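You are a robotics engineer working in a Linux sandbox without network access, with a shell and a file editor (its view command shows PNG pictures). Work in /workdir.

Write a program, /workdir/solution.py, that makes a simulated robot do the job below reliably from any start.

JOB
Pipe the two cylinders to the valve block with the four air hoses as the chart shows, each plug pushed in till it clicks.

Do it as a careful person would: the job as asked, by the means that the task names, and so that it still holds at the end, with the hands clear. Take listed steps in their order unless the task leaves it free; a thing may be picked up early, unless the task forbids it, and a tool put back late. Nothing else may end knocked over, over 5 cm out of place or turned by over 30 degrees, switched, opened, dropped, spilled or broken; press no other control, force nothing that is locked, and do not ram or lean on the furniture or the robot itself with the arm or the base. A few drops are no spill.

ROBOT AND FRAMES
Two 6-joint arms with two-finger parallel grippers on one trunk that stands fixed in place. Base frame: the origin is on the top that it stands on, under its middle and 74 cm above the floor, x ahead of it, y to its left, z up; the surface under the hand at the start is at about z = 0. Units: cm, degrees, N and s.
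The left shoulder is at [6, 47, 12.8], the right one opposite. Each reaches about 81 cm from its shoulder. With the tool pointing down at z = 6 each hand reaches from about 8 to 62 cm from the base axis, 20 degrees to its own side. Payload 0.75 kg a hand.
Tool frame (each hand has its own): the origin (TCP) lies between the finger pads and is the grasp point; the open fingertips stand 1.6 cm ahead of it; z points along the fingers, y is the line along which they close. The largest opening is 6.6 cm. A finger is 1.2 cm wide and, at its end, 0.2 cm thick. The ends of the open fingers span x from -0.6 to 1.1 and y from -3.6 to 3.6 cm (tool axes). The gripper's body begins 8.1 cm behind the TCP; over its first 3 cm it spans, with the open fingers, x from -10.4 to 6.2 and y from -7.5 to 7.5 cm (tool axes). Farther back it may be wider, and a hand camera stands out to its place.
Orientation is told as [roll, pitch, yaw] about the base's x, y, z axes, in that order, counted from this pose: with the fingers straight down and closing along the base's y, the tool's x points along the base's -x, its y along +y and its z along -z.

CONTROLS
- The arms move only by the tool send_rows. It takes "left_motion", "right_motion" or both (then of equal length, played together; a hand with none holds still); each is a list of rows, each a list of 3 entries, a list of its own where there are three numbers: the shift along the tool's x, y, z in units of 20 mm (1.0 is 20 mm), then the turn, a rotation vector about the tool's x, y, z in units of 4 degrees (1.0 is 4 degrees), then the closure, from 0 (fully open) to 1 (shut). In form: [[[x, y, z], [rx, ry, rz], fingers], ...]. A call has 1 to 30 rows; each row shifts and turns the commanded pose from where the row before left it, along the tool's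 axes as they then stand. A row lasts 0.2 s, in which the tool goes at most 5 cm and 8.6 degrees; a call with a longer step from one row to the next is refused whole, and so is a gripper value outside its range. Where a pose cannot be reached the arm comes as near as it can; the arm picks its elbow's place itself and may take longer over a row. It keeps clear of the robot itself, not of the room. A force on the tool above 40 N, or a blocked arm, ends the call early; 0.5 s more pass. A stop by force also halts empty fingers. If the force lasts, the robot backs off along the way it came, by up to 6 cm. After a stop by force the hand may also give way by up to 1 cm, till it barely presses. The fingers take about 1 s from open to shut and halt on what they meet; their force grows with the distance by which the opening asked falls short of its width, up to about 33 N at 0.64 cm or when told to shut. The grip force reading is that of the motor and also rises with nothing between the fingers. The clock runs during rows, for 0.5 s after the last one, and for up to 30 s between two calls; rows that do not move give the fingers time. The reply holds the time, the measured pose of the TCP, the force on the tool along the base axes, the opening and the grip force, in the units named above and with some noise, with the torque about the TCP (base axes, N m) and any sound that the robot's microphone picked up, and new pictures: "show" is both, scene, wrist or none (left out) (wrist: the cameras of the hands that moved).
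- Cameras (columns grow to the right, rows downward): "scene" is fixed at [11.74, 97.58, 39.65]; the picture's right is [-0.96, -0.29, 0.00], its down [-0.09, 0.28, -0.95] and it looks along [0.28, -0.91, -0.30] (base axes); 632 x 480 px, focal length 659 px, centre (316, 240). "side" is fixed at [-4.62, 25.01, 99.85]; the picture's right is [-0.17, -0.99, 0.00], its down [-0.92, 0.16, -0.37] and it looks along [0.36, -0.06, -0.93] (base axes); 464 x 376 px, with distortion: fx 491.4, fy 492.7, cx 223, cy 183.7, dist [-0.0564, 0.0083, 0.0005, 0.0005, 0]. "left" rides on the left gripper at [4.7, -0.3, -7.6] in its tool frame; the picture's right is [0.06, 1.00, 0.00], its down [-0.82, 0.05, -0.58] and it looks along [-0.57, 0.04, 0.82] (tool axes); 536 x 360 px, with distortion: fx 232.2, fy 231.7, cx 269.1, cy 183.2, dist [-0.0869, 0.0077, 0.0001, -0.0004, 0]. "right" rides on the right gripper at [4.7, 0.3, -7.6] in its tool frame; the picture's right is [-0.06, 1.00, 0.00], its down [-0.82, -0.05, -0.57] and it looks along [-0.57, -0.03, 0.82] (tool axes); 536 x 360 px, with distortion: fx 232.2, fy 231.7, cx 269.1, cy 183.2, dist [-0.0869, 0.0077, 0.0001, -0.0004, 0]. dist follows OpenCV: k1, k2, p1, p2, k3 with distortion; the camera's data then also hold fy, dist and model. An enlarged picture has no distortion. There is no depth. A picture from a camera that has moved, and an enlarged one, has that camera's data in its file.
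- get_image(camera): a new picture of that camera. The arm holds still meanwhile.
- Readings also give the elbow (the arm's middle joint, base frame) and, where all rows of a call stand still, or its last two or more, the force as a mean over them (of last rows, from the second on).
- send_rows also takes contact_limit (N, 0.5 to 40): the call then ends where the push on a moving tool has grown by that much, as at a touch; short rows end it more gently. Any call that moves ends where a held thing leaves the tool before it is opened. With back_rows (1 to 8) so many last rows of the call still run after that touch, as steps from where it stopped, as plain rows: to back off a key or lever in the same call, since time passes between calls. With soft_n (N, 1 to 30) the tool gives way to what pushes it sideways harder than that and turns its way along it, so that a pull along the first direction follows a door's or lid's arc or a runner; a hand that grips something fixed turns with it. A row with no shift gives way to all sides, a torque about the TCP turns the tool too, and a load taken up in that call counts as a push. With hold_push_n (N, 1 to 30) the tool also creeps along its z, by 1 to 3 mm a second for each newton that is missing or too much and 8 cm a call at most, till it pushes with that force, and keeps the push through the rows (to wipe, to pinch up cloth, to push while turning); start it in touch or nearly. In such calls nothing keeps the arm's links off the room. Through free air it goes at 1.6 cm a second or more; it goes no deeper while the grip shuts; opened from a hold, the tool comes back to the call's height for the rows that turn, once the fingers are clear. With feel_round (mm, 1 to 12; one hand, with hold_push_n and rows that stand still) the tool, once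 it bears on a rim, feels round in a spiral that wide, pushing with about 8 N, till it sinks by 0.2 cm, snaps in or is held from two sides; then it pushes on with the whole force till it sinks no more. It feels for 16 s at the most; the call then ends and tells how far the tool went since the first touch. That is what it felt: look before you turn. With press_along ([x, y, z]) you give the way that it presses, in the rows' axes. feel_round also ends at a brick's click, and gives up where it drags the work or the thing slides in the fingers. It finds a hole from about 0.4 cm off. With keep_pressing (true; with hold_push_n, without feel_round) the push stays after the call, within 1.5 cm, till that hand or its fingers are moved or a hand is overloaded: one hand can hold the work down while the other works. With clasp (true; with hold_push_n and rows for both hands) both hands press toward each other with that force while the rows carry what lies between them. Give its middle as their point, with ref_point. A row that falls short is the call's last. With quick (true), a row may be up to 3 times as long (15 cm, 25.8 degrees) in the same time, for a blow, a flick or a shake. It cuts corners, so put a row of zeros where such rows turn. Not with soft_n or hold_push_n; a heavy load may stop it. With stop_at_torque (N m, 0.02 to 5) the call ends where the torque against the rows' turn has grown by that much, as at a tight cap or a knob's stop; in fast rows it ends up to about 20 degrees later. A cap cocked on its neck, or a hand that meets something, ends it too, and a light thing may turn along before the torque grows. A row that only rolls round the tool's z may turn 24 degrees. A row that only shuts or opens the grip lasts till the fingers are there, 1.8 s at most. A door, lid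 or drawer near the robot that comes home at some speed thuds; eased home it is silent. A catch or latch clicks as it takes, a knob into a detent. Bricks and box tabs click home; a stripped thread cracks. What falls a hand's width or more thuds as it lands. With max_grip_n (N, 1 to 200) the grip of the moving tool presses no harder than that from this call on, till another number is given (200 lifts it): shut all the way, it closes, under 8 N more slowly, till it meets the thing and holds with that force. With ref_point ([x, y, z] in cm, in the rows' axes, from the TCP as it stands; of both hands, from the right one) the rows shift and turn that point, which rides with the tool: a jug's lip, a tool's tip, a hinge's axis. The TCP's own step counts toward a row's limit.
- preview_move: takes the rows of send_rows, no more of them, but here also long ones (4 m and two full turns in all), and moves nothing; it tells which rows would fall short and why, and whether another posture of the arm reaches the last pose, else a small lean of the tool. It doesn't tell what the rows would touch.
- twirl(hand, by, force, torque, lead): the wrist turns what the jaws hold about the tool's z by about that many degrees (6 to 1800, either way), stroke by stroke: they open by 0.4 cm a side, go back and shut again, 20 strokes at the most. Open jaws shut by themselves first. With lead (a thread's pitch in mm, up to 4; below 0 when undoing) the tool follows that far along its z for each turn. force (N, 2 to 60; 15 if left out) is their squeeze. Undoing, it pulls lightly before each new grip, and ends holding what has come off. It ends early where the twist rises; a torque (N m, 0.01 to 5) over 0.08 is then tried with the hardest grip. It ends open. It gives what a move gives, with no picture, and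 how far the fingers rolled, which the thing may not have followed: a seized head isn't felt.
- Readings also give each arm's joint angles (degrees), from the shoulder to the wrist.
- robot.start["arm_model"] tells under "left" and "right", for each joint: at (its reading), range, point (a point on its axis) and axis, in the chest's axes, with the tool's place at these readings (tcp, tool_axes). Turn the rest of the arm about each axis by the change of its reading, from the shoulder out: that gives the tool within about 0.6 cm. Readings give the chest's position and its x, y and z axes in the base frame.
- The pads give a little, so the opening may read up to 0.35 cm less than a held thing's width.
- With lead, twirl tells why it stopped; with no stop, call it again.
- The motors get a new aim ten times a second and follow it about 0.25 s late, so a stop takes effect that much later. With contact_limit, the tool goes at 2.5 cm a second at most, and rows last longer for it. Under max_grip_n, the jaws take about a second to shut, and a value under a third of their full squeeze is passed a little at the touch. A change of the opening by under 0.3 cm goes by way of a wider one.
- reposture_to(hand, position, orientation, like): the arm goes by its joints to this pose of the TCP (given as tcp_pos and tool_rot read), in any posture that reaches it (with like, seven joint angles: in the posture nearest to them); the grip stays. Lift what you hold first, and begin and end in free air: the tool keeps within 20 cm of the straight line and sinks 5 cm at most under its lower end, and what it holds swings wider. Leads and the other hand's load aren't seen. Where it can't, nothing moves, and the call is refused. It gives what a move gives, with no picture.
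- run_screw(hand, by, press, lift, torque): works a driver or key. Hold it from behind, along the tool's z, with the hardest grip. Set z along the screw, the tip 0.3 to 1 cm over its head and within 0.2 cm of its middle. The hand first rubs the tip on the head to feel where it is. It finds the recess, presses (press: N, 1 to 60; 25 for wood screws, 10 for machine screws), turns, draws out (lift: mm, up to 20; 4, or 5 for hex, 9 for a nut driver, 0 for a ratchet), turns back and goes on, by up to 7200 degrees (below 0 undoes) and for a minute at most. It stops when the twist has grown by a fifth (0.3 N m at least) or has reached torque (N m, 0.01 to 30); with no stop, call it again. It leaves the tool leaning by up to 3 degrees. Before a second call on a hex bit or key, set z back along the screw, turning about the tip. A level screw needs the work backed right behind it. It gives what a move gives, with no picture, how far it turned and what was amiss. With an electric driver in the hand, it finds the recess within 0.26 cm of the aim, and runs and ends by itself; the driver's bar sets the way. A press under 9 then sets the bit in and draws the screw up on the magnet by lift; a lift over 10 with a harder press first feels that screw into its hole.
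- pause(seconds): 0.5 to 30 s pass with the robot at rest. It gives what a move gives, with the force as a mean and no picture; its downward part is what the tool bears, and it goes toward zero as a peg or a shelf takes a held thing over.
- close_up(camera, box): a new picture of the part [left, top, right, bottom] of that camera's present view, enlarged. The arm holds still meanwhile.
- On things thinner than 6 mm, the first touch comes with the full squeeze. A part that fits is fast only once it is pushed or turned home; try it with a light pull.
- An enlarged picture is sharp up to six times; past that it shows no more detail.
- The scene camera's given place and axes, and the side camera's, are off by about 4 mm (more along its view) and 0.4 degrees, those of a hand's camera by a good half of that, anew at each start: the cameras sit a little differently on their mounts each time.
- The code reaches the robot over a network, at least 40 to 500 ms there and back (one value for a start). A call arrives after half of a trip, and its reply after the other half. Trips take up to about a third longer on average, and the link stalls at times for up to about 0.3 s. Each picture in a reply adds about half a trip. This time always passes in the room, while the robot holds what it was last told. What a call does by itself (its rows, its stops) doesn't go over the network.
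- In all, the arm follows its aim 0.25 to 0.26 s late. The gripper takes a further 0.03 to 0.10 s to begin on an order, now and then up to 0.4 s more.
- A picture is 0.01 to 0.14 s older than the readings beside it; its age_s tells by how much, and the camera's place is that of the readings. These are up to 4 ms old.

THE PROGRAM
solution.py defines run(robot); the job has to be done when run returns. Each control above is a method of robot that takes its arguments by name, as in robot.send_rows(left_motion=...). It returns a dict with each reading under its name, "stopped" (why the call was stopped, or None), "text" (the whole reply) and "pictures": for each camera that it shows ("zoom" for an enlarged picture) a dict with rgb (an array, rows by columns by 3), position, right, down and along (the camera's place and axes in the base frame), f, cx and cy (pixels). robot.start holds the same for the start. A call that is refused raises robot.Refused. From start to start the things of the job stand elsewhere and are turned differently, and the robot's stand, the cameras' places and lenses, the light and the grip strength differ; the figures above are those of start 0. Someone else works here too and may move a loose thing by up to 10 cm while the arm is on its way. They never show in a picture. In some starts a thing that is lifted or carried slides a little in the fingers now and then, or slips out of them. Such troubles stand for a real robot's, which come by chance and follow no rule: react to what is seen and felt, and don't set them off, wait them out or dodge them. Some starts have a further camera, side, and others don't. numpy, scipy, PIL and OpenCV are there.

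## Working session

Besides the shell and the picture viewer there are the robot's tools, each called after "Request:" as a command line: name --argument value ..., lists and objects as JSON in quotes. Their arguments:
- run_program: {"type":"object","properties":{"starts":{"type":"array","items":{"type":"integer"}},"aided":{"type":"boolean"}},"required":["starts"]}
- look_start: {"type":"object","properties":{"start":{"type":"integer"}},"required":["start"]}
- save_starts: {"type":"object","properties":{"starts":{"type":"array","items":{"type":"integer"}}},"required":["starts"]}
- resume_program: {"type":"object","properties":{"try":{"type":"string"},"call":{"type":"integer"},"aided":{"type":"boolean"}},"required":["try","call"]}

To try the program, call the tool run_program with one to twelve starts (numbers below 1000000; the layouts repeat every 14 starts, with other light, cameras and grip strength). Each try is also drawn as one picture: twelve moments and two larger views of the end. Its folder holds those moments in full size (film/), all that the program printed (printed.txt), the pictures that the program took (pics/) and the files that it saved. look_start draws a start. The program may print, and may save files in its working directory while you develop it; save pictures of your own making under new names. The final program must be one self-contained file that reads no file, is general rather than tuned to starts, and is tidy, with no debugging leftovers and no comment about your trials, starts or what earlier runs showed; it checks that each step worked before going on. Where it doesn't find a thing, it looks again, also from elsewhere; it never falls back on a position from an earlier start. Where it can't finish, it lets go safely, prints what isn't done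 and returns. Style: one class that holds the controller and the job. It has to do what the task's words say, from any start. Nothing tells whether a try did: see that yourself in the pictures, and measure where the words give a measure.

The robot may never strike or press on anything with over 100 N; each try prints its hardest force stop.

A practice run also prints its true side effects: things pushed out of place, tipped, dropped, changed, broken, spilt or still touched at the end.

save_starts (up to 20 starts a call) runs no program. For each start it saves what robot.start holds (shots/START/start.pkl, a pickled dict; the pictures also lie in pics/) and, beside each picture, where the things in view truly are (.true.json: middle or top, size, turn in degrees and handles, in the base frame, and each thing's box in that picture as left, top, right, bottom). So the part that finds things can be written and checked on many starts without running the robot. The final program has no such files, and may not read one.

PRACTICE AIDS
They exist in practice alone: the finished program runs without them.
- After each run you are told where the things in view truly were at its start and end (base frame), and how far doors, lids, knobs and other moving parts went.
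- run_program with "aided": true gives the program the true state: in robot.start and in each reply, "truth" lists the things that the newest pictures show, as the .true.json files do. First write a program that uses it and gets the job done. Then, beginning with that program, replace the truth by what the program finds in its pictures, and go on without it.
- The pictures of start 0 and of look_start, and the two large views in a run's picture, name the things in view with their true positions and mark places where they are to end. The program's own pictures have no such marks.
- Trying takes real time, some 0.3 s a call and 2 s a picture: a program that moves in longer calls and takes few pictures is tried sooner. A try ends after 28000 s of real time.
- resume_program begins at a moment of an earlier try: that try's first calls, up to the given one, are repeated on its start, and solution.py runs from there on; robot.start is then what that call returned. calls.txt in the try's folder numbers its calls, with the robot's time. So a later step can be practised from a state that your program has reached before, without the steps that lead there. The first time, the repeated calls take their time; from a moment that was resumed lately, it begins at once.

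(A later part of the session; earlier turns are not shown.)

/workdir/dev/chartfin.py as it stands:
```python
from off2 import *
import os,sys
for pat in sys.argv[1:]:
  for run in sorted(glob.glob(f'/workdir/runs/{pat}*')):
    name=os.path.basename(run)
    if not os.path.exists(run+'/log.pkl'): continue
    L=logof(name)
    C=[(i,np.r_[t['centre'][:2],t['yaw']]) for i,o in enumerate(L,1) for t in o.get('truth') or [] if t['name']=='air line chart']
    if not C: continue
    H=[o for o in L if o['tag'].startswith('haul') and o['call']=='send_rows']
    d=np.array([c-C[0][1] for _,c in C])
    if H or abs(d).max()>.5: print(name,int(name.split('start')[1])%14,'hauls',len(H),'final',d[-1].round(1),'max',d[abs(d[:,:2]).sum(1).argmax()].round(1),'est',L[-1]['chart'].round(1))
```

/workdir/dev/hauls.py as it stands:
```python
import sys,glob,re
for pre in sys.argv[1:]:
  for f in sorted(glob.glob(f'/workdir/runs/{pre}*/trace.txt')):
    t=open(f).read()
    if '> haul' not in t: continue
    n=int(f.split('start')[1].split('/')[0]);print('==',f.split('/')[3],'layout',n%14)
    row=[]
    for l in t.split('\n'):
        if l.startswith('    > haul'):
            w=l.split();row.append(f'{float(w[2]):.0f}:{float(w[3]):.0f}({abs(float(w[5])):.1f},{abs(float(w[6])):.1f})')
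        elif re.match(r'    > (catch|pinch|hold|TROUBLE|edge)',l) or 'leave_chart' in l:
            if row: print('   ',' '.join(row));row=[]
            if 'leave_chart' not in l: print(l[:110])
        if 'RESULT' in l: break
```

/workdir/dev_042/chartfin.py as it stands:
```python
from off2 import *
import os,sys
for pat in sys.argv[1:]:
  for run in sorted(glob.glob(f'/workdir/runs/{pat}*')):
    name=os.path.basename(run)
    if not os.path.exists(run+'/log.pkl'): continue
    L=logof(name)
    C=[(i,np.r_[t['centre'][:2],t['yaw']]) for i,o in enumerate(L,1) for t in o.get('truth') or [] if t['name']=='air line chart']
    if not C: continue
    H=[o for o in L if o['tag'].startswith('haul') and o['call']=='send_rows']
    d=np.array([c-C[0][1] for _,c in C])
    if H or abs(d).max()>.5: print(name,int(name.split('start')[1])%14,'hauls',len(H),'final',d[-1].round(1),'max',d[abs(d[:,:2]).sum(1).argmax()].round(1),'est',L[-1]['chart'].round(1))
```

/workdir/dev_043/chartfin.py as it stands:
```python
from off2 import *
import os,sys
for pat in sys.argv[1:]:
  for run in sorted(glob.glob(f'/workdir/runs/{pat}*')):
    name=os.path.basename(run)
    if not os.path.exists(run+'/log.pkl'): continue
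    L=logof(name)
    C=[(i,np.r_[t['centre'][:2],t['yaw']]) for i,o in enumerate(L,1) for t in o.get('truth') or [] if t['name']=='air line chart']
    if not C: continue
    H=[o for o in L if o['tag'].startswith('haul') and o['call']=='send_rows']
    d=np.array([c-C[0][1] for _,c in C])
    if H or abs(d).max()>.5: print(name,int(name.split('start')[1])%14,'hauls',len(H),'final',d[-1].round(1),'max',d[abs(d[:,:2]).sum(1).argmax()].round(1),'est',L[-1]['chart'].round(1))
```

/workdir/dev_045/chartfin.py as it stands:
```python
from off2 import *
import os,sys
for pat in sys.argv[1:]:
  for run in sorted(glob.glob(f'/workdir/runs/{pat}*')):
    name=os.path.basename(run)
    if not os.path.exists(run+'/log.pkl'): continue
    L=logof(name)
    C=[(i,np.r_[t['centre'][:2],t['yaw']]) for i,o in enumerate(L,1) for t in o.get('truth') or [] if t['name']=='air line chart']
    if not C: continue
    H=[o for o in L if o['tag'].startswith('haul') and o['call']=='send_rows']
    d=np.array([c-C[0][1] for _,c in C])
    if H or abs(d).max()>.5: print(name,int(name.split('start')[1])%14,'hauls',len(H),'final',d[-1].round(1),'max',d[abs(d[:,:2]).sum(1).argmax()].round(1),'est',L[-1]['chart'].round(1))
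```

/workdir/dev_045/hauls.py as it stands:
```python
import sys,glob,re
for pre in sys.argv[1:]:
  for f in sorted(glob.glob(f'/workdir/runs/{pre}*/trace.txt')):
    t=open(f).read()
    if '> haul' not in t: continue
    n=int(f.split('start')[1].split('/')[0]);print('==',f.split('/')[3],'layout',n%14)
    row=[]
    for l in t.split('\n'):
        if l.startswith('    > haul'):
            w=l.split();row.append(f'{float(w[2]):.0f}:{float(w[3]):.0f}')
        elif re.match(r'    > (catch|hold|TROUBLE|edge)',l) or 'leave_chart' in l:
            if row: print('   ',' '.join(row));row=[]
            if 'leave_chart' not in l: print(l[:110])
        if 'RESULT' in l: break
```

```bash
cd /workdir/dev; python hauls.py 046; python chartfin.py 046; for k in 108 24 10; do echo == $k; grep -B4 -A3 "TROUBLE" ../runs/046_start$k/trace.txt | cut -c1-200 | head -50; done
```

```text
== 046_start0 layout 0
    > edge red 1.19 3.3696225941390914 27.279057471341464
    > catch 1.15 [-0.16  5.44  0.3 ]
    > pinch 3.5 7 [ -28.63   54.58   68.4  -110.6    61.54   97.26]
    > hold [ 23.47 -10.18   0.3 ] [-0.03 -1.    0.  ] 2.321547425998598
    0:-0(0.1,3.2) 2:4(0.1,3.2) 4:5(0.5,3.2) 4:12(2.2,3.2) 6:16(3.4,3.4) 7:17(3.7,3.8) 8:16(4.0,4.4) 9:19(4.7,4.8) 10:20(5.1,5.0) 11:21(3.7,5.9) 12:19(3.7,5.9) 12:14(4.4,5.9) 13:22(6.0,5.9) 14:15(5.0,5.9) 15:22(5.9,5.9) 16:17(4.6,5.9) 18:18(4.8,5.9) 19:21(5.4,6.0) 20:17(5.0,6.0) 20:22(6.0,6.0) 21:19(5.3,6.0) 22:21(5.6,6.0) 23:20(5.2,6.0) 25:14(3.1,6.1) 25:16(4.7,6.1) 26:20(6.0,6.1) 27:21(5.8,6.1) 32:0(0.4,1.8) 34:0(0.6,1.8) 36:2(0.5,1.8)
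== 046_start10 layout 10
    > edge red 1.2 1.9774671860169373 26.072469619598483
    > catch 1.1 [-0.16  7.28  0.3 ]
    > pinch 2 10 [ -24.6    65.29   46.07 -103.49   59.2    84.1 ]
    > hold [22.86 -8.25  0.3 ] [ 0.07 -1.    0.  ] 1.3381858178102053
    0:-1(0.1,4.1) 2:5(0.1,4.1) 3:6(0.7,4.1) 4:11(2.6,4.1) 5:15(3.8,4.2) 6:14(4.0,4.4) 8:18(4.8,5.0) 9:19(5.2,5.1) 9:18(5.4,5.2) 11:19(5.4,5.6) 11:21(6.0,5.8) 12:21(4.7,6.4) 13:18(5.1,6.4) 14:15(5.6,6.4) 14:21(6.3,6.4) 15:19(6.0,6.4) 16:20(5.3,6.9) 17:21(6.0,6.9) 18:15(5.6,6.9) 20:18(4.9,6.9) 20:16(5.4,6.9) 21:20(6.3,6.9) 21:20(6.5,6.9)
    > TROUBLE stopped in row 1 (right hand): the arm was blocked; the commanded pose is now the measured one
    0:-2(0.1,3.3) 2:2(0.0,3.3) 4:3(0.0,3.3) 5:5(1.0,3.3) 6:11(3.1,3.3) 7:12(3.5,3.5) 9:14(4.2,3.7) 10:15(4.5,4.2) 12:17(5.1,5.0) 13:18(5.7,5.4) 14:18(6.0,5.8) 15:20(6.5,6.0) 15:21(6.8,6.1)
    > TROUBLE stopped in row 1 (right hand): the arm was blocked; the commanded pose is now the measured one
    0:-1(0.1,3.3) 2:1(0.3,3.2) 4:2(0.2,3.2) 6:2(0.4,3.2) 6:7(2.4,3.2) 7:11(3.7,3.3) 8:14(4.5,3.8) 10:14(5.0,4.5) 12:16(5.4,5.3) 13:18(6.0,5.7) 14:19(6.7,6.0)
    > TROUBLE stopped in row 1 (right hand): the arm was blocked; the commanded pose is now the measured one
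    > catch 1.06 [-0.16 17.68  0.3 ]
    > TROUBLE the edge of the chart is out of reach
    > catch 1.03 [-0.24 17.84  0.3 ]
    > TROUBLE the edge of the chart is out of reach
    > catch 1.08 [-0.4  19.68  0.3 ]
    > TROUBLE the edge of the chart is out of reach
    > catch 1.07 [-0.16 19.12  0.3 ]
== 046_start103 layout 5
    > edge blue 0.86 4.10558072329229 -26.335822422925055
    > catch 1.13 [ -0.16 -18.88   0.3 ]
    > pinch 3.5 7 [  -4.54   43.48   92.42   85.41   89.32 -103.79]
    > hold [23.97 -3.56  0.3 ] [0.07 1.   0.  ] 3.822
    0:-4(0.1,2.3) 2:9(0.1,2.3) 3:14(0.8,2.3) 4:18(2.2,2.6) 5:17(2.7,3.0) 6:18(3.0,3.5) 8:14(2.3,3.5) 10:17(2.5,3.5) 13:6(0.0,1.8) 15:5(0.1,1.8) 17:5(0.0,1.8)
    > catch 0.9 [-0.24  3.04  0.3 ]
== 046_start108 layout 10
    > edge red 1.19 1.9463583471809283 25.974010156845186
    > catch 1.11 [-0.16  7.44  0.3 ]
    > pinch 2 10 [ -24.48   65.05   46.58 -103.55   59.43   84.35]
    > hold [22.86 -8.28  0.3 ] [ 0.06 -1.    0.  ] 1.518
    0:-0(0.1,4.1) 2:4(0.2,4.1) 3:7(0.8,4.0) 4:12(2.8,4.0) 5:15(3.7,4.2) 6:15(4.3,4.4) 8:15(4.6,4.8) 9:19(5.4,5.1) 10:20(5.7,5.1) 11:20(4.6,5.9) 12:19(5.2,6.1) 13:14(5.2,6.1) 14:22(6.3,6.2) 14:19(6.1,6.2) 15:21(5.4,6.8) 16:20(5.5,6.8) 17:15(5.5,6.8) 18:20(6.1,6.8) 18:21(6.2,6.8) 19:19(4.9,7.1) 20:20(5.8,7.1) 20:16(5.9,7.1) 22:16(5.6,7.1) 22:19(6.2,7.1) 23:21(6.6,7.1)
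    > TROUBLE stopped in row 1 (right hand): the arm was blocked; the commanded pose is now the measured one
    0:-2(0.1,3.2) 2:2(0.2,3.2) 4:3(0.1,3.2) 5:7(1.7,3.2) 6:8(3.3,3.2) 7:13(4.0,3.4) 8:15(4.7,3.6) 10:17(4.9,4.3) 11:15(5.3,4.7) 13:19(6.0,5.3) 13:19(6.5,5.3)
    > TROUBLE stopped in row 1 (right hand): the arm was blocked; the commanded pose is now the measured one
    0:-1(0.2,3.1) 2:1(0.0,3.1) 4:1(0.1,3.0) 6:2(0.0,3.0) 6:7(2.3,3.0) 7:12(3.9,3.1) 9:14(4.2,3.7) 10:14(4.8,4.3) 12:14(5.3,4.3) 14:14(5.0,4.3) 16:16(5.1,4.4) 22:1(0.1,3.0) 24:1(0.2,3.0) 26:2(0.2,3.0)
== 046_start11 layout 11
    > edge red 1.2 1.9161582332115272 27.11556214176668
    > catch 1.16 [-0.16  9.52  0.3 ]
    > pinch 3.5 7 [ -28.96   52.77   72.23 -111.88   61.98   99.52]
    > hold [22.7 -6.   0.3] [-0.01 -1.   -0.  ] 1.9680000000000002
    0:1(0.1,3.2) 2:4(0.2,3.1) 4:4(0.2,3.0) 5:8(1.5,3.0) 6:15(3.1,3.1) 7:16(3.9,3.5) 8:18(4.4,4.2) 9:21(5.1,4.4) 10:17(4.6,4.5) 11:19(5.3,4.7) 12:20(5.6,4.9) 12:20(5.2,4.9) 14:20(4.0,5.3) 15:15(3.2,5.3) 16:17(5.2,5.3) 17:20(5.9,5.4) 17:19(5.8,5.4) 18:23(6.2,5.4) 19:18(5.3,5.4) 19:24(6.3,5.5) 20:16(5.0,5.6) 20:22(6.4,5.5) 21:20(5.8,5.6) 22:21(5.3,6.0) 26:0(0.4,2.1) 29:0(0.4,2.1) 31:1(0.3,2.1)
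== 046_start24 layout 10
    > edge red 1.18 2.010341863801333 26.159566275568313
    > catch 1.09 [-0.16  7.52  0.3 ]
    > pinch 2 10 [ -24.34   64.92   46.84 -103.56   59.58   84.47]
    > hold [22.86 -8.29  0.3 ] [ 0.06 -1.   -0.  ] 1.5122071442426928
    0:1(0.0,4.0) 2:4(0.0,4.0) 3:7(0.7,4.0) 4:11(2.7,4.0) 5:15(3.6,4.2) 6:16(3.9,4.7) 8:17(4.2,5.0) 9:18(4.5,5.5) 10:19(5.3,5.7) 11:19(5.5,5.8) 12:19(4.7,6.4) 12:21(5.4,6.6) 13:14(5.1,6.6) 14:19(5.7,6.6) 15:20(6.2,6.7) 16:19(6.0,6.7) 17:21(5.3,7.2) 17:19(5.8,7.2) 18:16(5.8,7.2) 20:13(4.7,7.3) 20:17(5.5,7.3) 20:20(6.3,7.3) 21:20(6.6,7.3) 22:22(5.9,7.5) 22:20(6.0,7.6) 23:17(6.0,7.6)
    > TROUBLE stopped in row 1 (right hand): the arm was blocked; the commanded pose is now the measured one
    0:-3(0.1,2.9) 2:2(0.0,2.9) 4:2(0.2,2.9) 5:7(1.7,2.9) 5:11(3.3,3.0) 6:12(4.2,3.1) 9:12(3.5,3.4) 10:12(4.9,3.8) 12:17(5.5,4.5) 13:16(6.1,5.0) 14:18(6.5,5.2) 14:20(6.9,5.5) 15:20(7.0,5.7)
    > TROUBLE stopped in row 1 (right hand): the arm was blocked; the commanded pose is now the measured one
    0:-1(0.1,3.1) 2:1(0.1,3.1) 4:0(0.1,3.1) 6:2(0.5,3.1) 6:9(2.6,3.1) 7:11(3.8,3.2) 8:14(4.4,3.7) 10:16(5.1,4.4) 12:17(5.3,5.1) 12:18(6.0,5.4) 13:19(6.3,5.7) 14:21(6.6,5.8) 14:21(6.9,5.9)
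    > TROUBLE stopped in row 1 (right hand): the arm was blocked; the commanded pose is now the measured one
    > catch 1.02 [-0.24 20.24  0.3 ]
    > TROUBLE the edge of the chart is out of reach
    > catch 1.03 [-0.24 20.32  0.3 ]
    > TROUBLE the edge of the chart is out of reach
    > catch 1.05 [-0.16 20.16  0.3 ]
    > TROUBLE the edge of the chart is out of reach
    > catch 1.0 [-0.32 19.44  0.3 ]
== 046_start4 layout 4
    > edge red 1.2 2.448054538860986 27.01221455430527
    > catch 1.1 [-0.16  8.8   0.3 ]
    > pinch 3.5 7 [ -28.81   53.25   71.21 -111.54   61.86   98.92]
    > hold [22.54 -6.79  0.3 ] [ 0.02 -1.   -0.  ] 1.518
    0:-1(0.1,3.5) 2:5(0.2,3.5) 4:6(0.6,3.4) 4:11(2.4,3.4) 5:15(3.6,3.6) 7:16(3.9,4.0) 8:18(4.3,4.3) 9:20(4.8,4.4) 10:19(4.7,4.6) 11:19(3.5,5.3) 12:12(3.7,5.3) 13:19(5.2,5.3) 15:13(3.3,5.3) 16:20(5.2,5.4) 17:18(5.2,5.4) 18:20(5.6,5.4) 18:21(5.4,5.5) 20:19(3.1,5.6) 21:16(4.0,5.7) 22:18(5.2,5.7) 22:21(5.7,5.7) 23:20(5.4,5.7) 24:20(4.6,5.9) 25:21(5.0,6.0) 26:14(3.9,6.0) 32:0(0.8,2.2) 34:1(0.6,2.1) 36:1(0.4,2.2)
    > catch 1.11 [-0.08 20.8   0.3 ]
== 046_start5 layout 5
    > edge blue 0.81 3.9903715705312073 -26.22897477668129
    > catch 1.14 [ -0.16 -18.96   0.3 ]
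    > pinch 3.5 7 [  -4.66   43.23   92.84   85.41   89.32 -104.07]
    > hold [23.89 -3.49  0.3 ] [ 0.07  1.   -0.  ] 3.822
    0:6(0.2,1.9) 2:10(0.0,1.9) 3:14(1.3,2.0) 4:19(2.1,2.4) 5:18(2.4,2.8) 6:17(2.6,3.2) 8:13(2.4,3.2) 10:8(2.3,3.2) 14:5(0.1,1.4) 16:4(0.1,1.4) 18:5(0.1,1.4)
    > catch 1.02 [ -0.4  -16.72   0.3 ]
== 046_start52 layout 10
    > edge red 1.19 2.0511029600233184 26.05512507549668
    > catch 1.1 [-0.16  7.36  0.3 ]
    > pinch 2 10 [ -24.48   64.98   46.71 -103.57   59.47   84.41]
    > hold [22.83 -8.29  0.3 ] [ 0.05 -1.    0.  ] 1.518
    0:0(0.1,3.9) 2:5(0.1,3.9) 4:7(0.7,3.9) 4:13(2.7,3.9) 5:16(3.6,4.0) 6:15(3.9,4.4) 8:18(4.4,4.9) 9:18(5.0,4.9) 10:19(5.1,5.4) 10:20(5.5,5.6) 12:21(4.6,6.2) 12:20(4.8,6.3) 13:14(4.9,6.4) 14:20(5.8,6.4) 14:20(6.1,6.4) 15:21(4.9,6.8) 16:21(5.4,6.9) 17:16(5.2,6.9) 18:11(4.5,6.9) 20:14(3.9,6.9) 20:17(5.3,6.9) 21:20(6.3,6.9) 21:19(6.5,6.9) 22:21(6.8,6.9) 22:21(6.6,6.9) 23:22(6.1,7.2) 23:1(6.4,7.7) 24:1(6.7,7.7) 24:2(6.9,8.0)
== 046_start66 layout 10
    > edge red 1.2 1.9885336783865168 26.088026467936928
    > catch 1.09 [-0.16  7.44  0.3 ]
    > pinch 2 10 [ -24.44   64.62   47.47 -103.83   59.5    84.87]
    > hold [22.76 -8.19  0.3 ] [ 0.07 -1.    0.  ] 1.2540067219590705
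    0:-1(0.1,4.0) 2:5(0.2,4.0) 4:6(0.6,4.0) 4:11(2.4,4.0) 5:15(3.7,4.1) 6:16(4.2,4.4) 8:17(4.6,4.7) 9:20(5.2,4.8) 10:18(5.1,5.2) 10:19(5.4,5.5) 11:19(5.8,5.7) 12:21(6.2,5.9) 13:20(4.7,6.3) 14:21(5.2,6.5) 15:10(4.0,6.5) 18:10(2.4,6.5) 18:14(4.1,6.5) 19:16(5.5,6.5) 19:20(6.8,6.5) 20:20(6.7,6.5) 22:21(5.9,7.0) 22:21(6.0,7.0) 23:17(5.8,7.0) 25:13(4.8,7.0) 26:15(4.4,7.0) 27:17(5.4,7.0) 27:18(6.4,7.0) 28:19(6.9,7.0) 28:21(7.0,7.0) 29:20(6.4,7.2) 30:21(6.7,7.3) 31:19(6.3,7.3) 31:20(6.9,7.3) 38:-0(0.1,3.9) 40:1(0.1,3.9) 42:1(0.3,3.9)
== 046_start80 layout 10
    > edge red 1.21 2.016983238399299 26.0258398356091
    > catch 1.09 [-0.16  7.36  0.3 ]
    > pinch 2 10 [ -24.45   65.37   45.9  -103.32   59.4    83.94]
    > hold [22.88 -8.33  0.3 ] [ 0.04 -1.   -0.  ] 1.5740847634539763
    0:-0(0.0,3.9) 2:5(0.3,3.9) 3:6(0.7,3.9) 4:14(2.6,3.9) 5:14(3.5,4.1) 7:15(3.7,4.5) 8:17(4.2,4.9) 9:18(5.1,5.1) 10:18(5.2,5.6) 11:20(5.6,5.8) 12:19(5.9,5.8) 13:20(5.0,6.4) 13:21(5.5,6.6) 14:14(5.2,6.6) 15:21(6.0,6.6) 16:19(5.8,6.6) 16:21(6.3,6.7) 17:19(6.0,6.7) 18:22(5.4,7.1) 18:19(5.2,7.1) 19:15(5.6,7.1) 20:18(6.0,7.1) 21:21(6.4,7.1) 21:19(6.0,7.2) 22:21(6.5,7.2) 23:20(6.5,7.2) 24:20(5.4,7.3) 24:20(6.0,7.3) 26:17(5.7,7.3) 26:19(6.4,7.3) 27:21(6.8,7.3) 27:21(6.2,7.5) 28:0(6.5,8.1) 28:-0(6.6,8.1) 28:2(7.0,8.2)
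== 046_start94 layout 10
    > edge red 1.18 1.982964013727686 26.033121692551774
    > catch 1.09 [-0.16  7.36  0.3 ]
    > pinch 2 10 [ -24.52   65.08   46.51 -103.52   59.43   84.3 ]
    > hold [22.85 -8.3   0.3 ] [ 0.04 -1.    0.  ] 1.6103947122316626
    0:-0(0.1,4.0) 2:4(0.1,4.0) 4:6(0.4,4.0) 4:13(2.3,4.0) 5:15(3.5,4.1) 6:16(4.0,4.4) 8:16(3.7,4.7) 9:17(4.6,5.1) 10:19(5.0,5.4) 11:19(5.5,5.6) 12:20(5.8,5.8) 13:21(4.6,6.5) 14:20(5.2,6.5) 14:15(5.0,6.5) 15:20(5.9,6.6) 16:20(6.1,6.6) 17:21(5.2,7.0) 17:21(5.7,7.0) 18:16(5.2,7.0) 20:14(4.2,7.0) 21:17(5.0,7.0) 21:18(5.8,7.0) 22:21(6.5,7.0) 22:19(6.3,7.0) 23:22(7.0,7.0) 24:21(6.7,7.1) 24:22(6.2,7.3) 24:0(6.6,7.8) 25:0(6.9,7.8) 25:2(7.1,8.1)
046_start0 0 hauls 29 final [ 1.3 -0.6 -2. ] max [-2.8  2.7  5. ] est [26.4 -0.1 -2.3]
046_start10 10 hauls 47 final [2.1 0.1 0. ] max [-1.9  4.1  4. ] est [29.3 -2.   0.7]
046_start103 5 hauls 10 final [1.3 0.3 2. ] max [1.6 1.5 1. ] est [26.4 -0.1  3. ]
046_start108 10 hauls 49 final [2.1 0.  0. ] max [-2.2  4.3  4. ] est [27.2  0.   0.2]
046_start11 11 hauls 26 final [ 0.5 -0.2 -2. ] max [-3.4  2.5  5. ] est [25.6  0.1 -2. ]
046_start24 10 hauls 52 final [2.1 0.4 0. ] max [-2.3  4.3  5. ] est [26.8  0.9  0.2]
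046_start4 4 hauls 27 final [ 1.8 -0.4 -1. ] max [-2.3  2.5  4. ] est [26.7 -0.2 -1.3]
046_start5 5 hauls 10 final [1.3 0.6 2. ] max [1.5 1.8 2. ] est [26.4  0.2  2.5]
046_start52 10 hauls 28 final [ 1.6  0.  -1. ] max [-11.3  11.8   9. ] est [26.6  0.3 -1.1]
046_start66 10 hauls 35 final [2.1 0.4 0. ] max [-1.9  3.8  5. ] est [27.2  0.3  0.2]
046_start80 10 hauls 34 final [ 1.7  0.3 -1. ] max [-10.4  11.7   8. ] est [26.8  0.5 -1.1]
046_start94 10 hauls 29 final [ 1.6  0.4 -1. ] max [-9.5 10.9  6. ] est [26.6  0.7 -1.4]
== 108
    > haul 22.3 19.4 0.9 -6.2 7.1 0.23 0.36 [ 27.79 -15.69   9.53] [-5.3 12.5 15.2] [ 7.12  2.08  1.85  1.92 -1.14  2.29]
68 haul<work_loose 94.2 [16.32 40.44  3.67] F [10.5, -19.3, -3.6] w 0.23   
    > haul 22.9 21.0 0.5 -6.6 7.1 0.23 0.36 [ 27.79 -15.68   9.53] [-4.9 12.6 16.3] [ 7.13  2.06  1.89  1.91 -1.13  2.3 ]
69 haul<work_loose 95.6 [13.9  40.85  3.85] F [-1.7, -0.5, -1.6] w 0.23  stopped in row 1 (right hand): the arm was blocked; the commanded pose is now the measured 
    > TROUBLE stopped in row 1 (right hand): the arm was blocked; the commanded pose is now the measured one
At 96 s: stopped in row 1 (right hand): the arm was blocked; the commanded pose is now the measured one
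70 lead<relax 96.5 [13.91 40.84  3.86] F [-1.5, -1.0, -0.1] w 0.23   
71 work_loose<draw_out 98.1 [16.86 31.25  4.04] F [-4.4, 1.6, 0.5] w 0.23   
--
86 haul<work_loose 112.5 [14.84 44.16  3.74] F [2.4, -18.9, -1.1] w 0.23   
87 PIC shot<haul ('red', array([13.9, 48.9, -2.5]), 20) [([62.6, 17.3, 13.3], -86.0)] 
    > haul 13.1 19.0 1.0 -6.5 5.3 0.23 0.38 [ 28.51 -16.94   9.47] [-6.3 12.2 12.7] [ 5.35  1.91  0.89  0.42 -0.8   0.28]
88 haul<work_loose 114.3 [12.14 45.22  3.61] F [-0.5, -0.4, 0.0] w 0.23  stopped in row 1 (right hand): the arm was blocked; the commanded pose is now the measured 
    > TROUBLE stopped in row 1 (right hand): the arm was blocked; the commanded pose is now the measured one
At 114 s: stopped in row 1 (right hand): the arm was blocked; the commanded pose is now the measured one
89 lead<relax 115.2 [12.13 45.22  3.61] F [-1.3, -0.4, -0.1] w 0.23   
90 work_loose<draw_out 116.8 [15.4  35.83  3.7 ] F [-3.2, 1.3, -0.2] w 0.23   
== 24
    > haul 22.1 20.2 0.7 -6.0 7.6 0.18 0.37 [ 27.46 -15.54   9.48] [-5.9 11.3 15.8] [ 7.57  2.15  1.55  1.94 -0.77  2.29]
70 haul<work_loose 85.8 [16.28 40.71  3.72] F [0.3, -17.4, -1.0] w 0.2   
    > haul 22.9 17.1 0.9 -6.0 7.6 0.2 0.37 [ 27.45 -15.53   9.48] [-2.9 15.1 15.4] [ 7.58  2.17  1.53  1.96 -0.77  2.27]
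71 haul<work_loose 87.0 [16.26 41.13  3.61] F [-0.3, 0.2, 0.0] w 0.17  stopped in row 1 (right hand): the arm was blocked; the commanded pose is now the measured 
    > TROUBLE stopped in row 1 (right hand): the arm was blocked; the commanded pose is now the measured one
At 87 s: stopped in row 1 (right hand): the arm was blocked; the commanded pose is now the measured one
72 lead<relax 87.8 [16.24 41.12  3.61] F [-1.2, -1.3, 0.2] w 0.17   
73 work_loose<draw_out 89.2 [17.83 31.6   3.67] F [-3.8, 1.2, -0.2] w 0.17   
--
    > haul 14.4 19.9 0.8 -6.9 5.5 0.15 0.38 [ 28.24 -16.5    9.43] [-7.5 10.3 12.4] [ 5.49  1.54  1.65  0.34 -0.69  0.34]
91 haul<work_loose 103.3 [15.31 46.34  3.54] F [10.0, -18.6, -3.8] w 0.15   
    > haul 15.0 20.2 0.7 -7.0 5.7 0.15 0.38 [ 28.09 -16.3    9.44] [-6.4 12.3 11.5] [ 5.7   1.6   1.54  0.43 -0.59  0.35]
92 haul<work_loose 104.7 [12.78 47.02  3.85] F [-1.5, -0.3, 0.5] w 0.15  stopped in row 1 (right hand): the arm was blocked; the commanded pose is now the measured 
    > TROUBLE stopped in row 1 (right hand): the arm was blocked; the commanded pose is now the measured one
At 105 s: stopped in row 1 (right hand): the arm was blocked; the commanded pose is now the measured one
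93 lead<relax 105.5 [12.8  46.97  3.85] F [0.5, -0.3, 0.1] w 0.15   
94 work_loose<draw_out 106.9 [15.64 37.43  3.72] F [-4.6, 0.6, 0.4] w 0.14   
--
    > haul 14.2 21.1 0.5 -6.6 5.8 0.14 0.37 [ 28.03 -16.16   9.43] [-6.7 12.4 11.4] [ 5.85  1.57  1.69  0.27 -0.61  0.43]
112 haul<work_loose 121.2 [13.39 51.76  3.28] F [5.2, -20.5, 0.1] w 0.14   
    > haul 14.5 21.1 0.5 -6.9 5.9 0.14 0.36 [ 28.03 -16.15   9.42] [-5.7 12.6 11.4] [ 5.86  1.54  1.72  0.27 -0.6   0.44]
113 haul<work_loose 122.5 [10.62 52.25  3.18] F [-0.3, 0.3, 0.0] w 0.14  stopped in row 1 (right hand): the arm was blocked; the commanded pose is now the measured 
    > TROUBLE stopped in row 1 (right hand): the arm was blocked; the commanded pose is now the measured one
At 122 s: stopped in row 1 (right hand): the arm was blocked; the commanded pose is now the measured one
114 lead<relax 123.3 [10.63 52.24  3.18] F [-1.0, 0.2, 0.3] w 0.14   
115 work_loose<draw_out 124.8 [14.03 42.85  3.26] F [-3.8, 0.2, 0.1] w 0.14   
--
130 PIC look_for_catch<free_hose ('blue', array([20. , 11.7,  0.7]), 90) [([65.3, 15.4, 13.3], -90.0)] 
    > traced [27.2   0.05  0.4 ] 12.6
    > traced [27.2  0.3  0.3] 15.7
    > catch 1.02 [-0.24 20.24  0.3 ]
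    > TROUBLE the edge of the chart is out of reach
At 148 s: the edge of the chart is out of reach
131 lead<relax 149.6 [20.99 14.13 20.64] F [2.5, -0.8, 0.4] w 6.59   
132 free_hose<free_hoses 151.0 [20.94 14.17 20.7 ] F [-2.8, 0.6, -1.7] w 1.99   
--
135 PIC look_for_catch<free_hose ('blue', array([20. , 11.7,  0.7]), 90) [([65.3, 15.4, 13.3], -90.0)] 
    > traced [27.3  0.   0.4] 10.6
    > traced [27.3  0.   0.4] 10.6
    > catch 1.03 [-0.24 20.32  0.3 ]
    > TROUBLE the edge of the chart is out of reach
At 154 s: the edge of the chart is out of reach
136 lead<relax 155.4 [21.26  5.98 21.29] F [2.0, -0.5, -0.1] w 6.57   
137 free_hose<free_hoses 156.8 [21.31  6.   21.41] F [-0.8, 0.9, -1.0] w 2.02   
--
142 PIC look_for_catch<free_hose ('blue', array([20. , 11.7,  0.7]), 90) [([65.3, 15.4, 13.3], -90.0)] 
    > traced [27.25  0.3   0.4 ] 17.6
    > traced [27.25  0.3   0.4 ] 17.6
    > catch 1.05 [-0.16 20.16  0.3 ]
    > TROUBLE the edge of the chart is out of reach
== 10
65 haul<work_loose 88.2 [16.81 39.1   3.65] F [6.5, -19.1, -0.6] w 0.19   
66 PIC shot<haul ('red', array([10.7, 40.2,  0.9]), 75) [([61.9, 18.4, 13.4], -86.0)] 
    > haul 21.3 20.0 0.7 -6.5 6.9 0.19 0.36 [ 27.9  -15.59   9.4 ] [-5.5 12.3 15.6] [ 6.92  2.35  1.6   1.5  -0.9   2.33]
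67 haul<work_loose 89.8 [14.46 39.78  3.73] F [-0.3, -0.4, -0.8] w 0.19  stopped in row 1 (right hand): the arm was blocked; the commanded pose is now the measured 
    > TROUBLE stopped in row 1 (right hand): the arm was blocked; the commanded pose is now the measured one
At 90 s: stopped in row 1 (right hand): the arm was blocked; the commanded pose is now the measured one
68 lead<relax 90.7 [14.46 39.76  3.73] F [0.0, 0.1, -0.8] w 0.19   
69 work_loose<draw_out 92.2 [17.09 30.1   3.69] F [-4.7, 1.5, 1.2] w 0.19   
--
86 haul<work_loose 107.4 [14.47 45.29  3.48] F [9.3, -19.5, -3.4] w 0.18   
87 PIC shot<haul ('red', array([13.5, 47.8, -3.5]), 2) [([62.0, 18.1, 13.3], -86.0)] 
    > haul 15.4 20.9 0.5 -6.8 6.1 0.18 0.38 [ 27.93 -15.93   9.36] [-7.2 13.  12.7] [ 6.14  1.85  0.96  0.71 -0.65  0.13]
88 haul<work_loose 109.0 [11.88 45.78  3.89] F [-2.9, 0.1, 0.0] w 0.18  stopped in row 1 (right hand): the arm was blocked; the commanded pose is now the measured 
    > TROUBLE stopped in row 1 (right hand): the arm was blocked; the commanded pose is now the measured one
At 109 s: stopped in row 1 (right hand): the arm was blocked; the commanded pose is now the measured one
89 lead<relax 109.9 [11.92 45.75  3.88] F [-3.3, 0.1, -0.3] w 0.18   
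90 work_loose<draw_out 111.4 [15.15 36.26  3.52] F [-4.7, 0.9, 0.4] w 0.18   
--
    > haul 12.8 18.2 1.2 -6.0 5.7 0.18 0.38 [ 28.18 -16.14   9.37] [-8.1 10.6 10.6] [ 5.72  1.53  1.34 -0.3  -0.71  0.82]
105 haul<work_loose 124.7 [12.97 49.62  3.64] F [7.4, -18.0, -2.9] w 0.18   
    > haul 13.5 19.1 1.0 -6.7 6.0 0.18 0.38 [ 28.01 -15.92   9.38] [-7.5 11.2  9.9] [ 5.95  1.55  1.29 -0.19 -0.7   0.83]
106 haul<work_loose 126.1 [12.63 50.49  3.66] F [-0.9, -0.4, -0.5] w 0.18  stopped in row 1 (right hand): the arm was blocked; the commanded pose is now the measured 
    > TROUBLE stopped in row 1 (right hand): the arm was blocked; the commanded pose is now the measured one
At 126 s: stopped in row 1 (right hand): the arm was blocked; the commanded pose is now the measured one
107 lead<relax 127.0 [12.62 50.49  3.66] F [-0.7, -0.8, 0.5] w 0.18   
108 work_loose<draw_out 128.5 [14.42 40.71  3.4 ] F [-3.4, -0.3, 0.4] w 0.19   
--
123 PIC look_for_catch<free_hose ('blue', array([20.1, 11.8,  0.7]), 90)  
    > traced [27.15  0.05  0.4 ] 16.5
    > traced [27.15  0.05  0.4 ] 16.5
    > catch 1.06 [-0.16 17.68  0.3 ]
    > TROUBLE the edge of the chart is out of reach
At 153 s: the edge of the chart is out of reach
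124 lead<relax 154.2 [21.13 13.83 20.64] F [4.7, -1.9, 1.7] w 6.61   
125 free_hose<free_hoses 155.7 [21.15 13.81 20.67] F [4.0, -2.3, 1.5] w 2.02   
--
128 PIC look_for_catch<free_hose ('blue', array([20.1, 11.8,  0.7]), 90)  
    > traced [27.35 -0.35  0.6 ] 11.4
    > traced [27.35 -0.35  0.6 ] 11.4
    > catch 1.03 [-0.24 17.84  0.3 ]
    > TROUBLE the edge of the chart is out of reach
At 158 s: the edge of the chart is out of reach
129 lead<relax 160.2 [21.07  5.97 21.01] F [-0.8, 1.1, -1.1] w 6.6   
130 free_hose<free_hoses 161.7 [21.08  5.96 21.06] F [-4.8, 2.3, -2.8] w 1.98   
--
133 PIC look_for_catch<free_hose ('blue', array([20.1, 11.8,  0.7]), 90)  
    > traced [28.6 -2.1  0.9] 10.5
    > traced [28.6 -2.1  0.9] 10.5
    > catch 1.08 [-0.4  19.68  0.3 ]
    > TROUBLE the edge of the chart is out of reach
```

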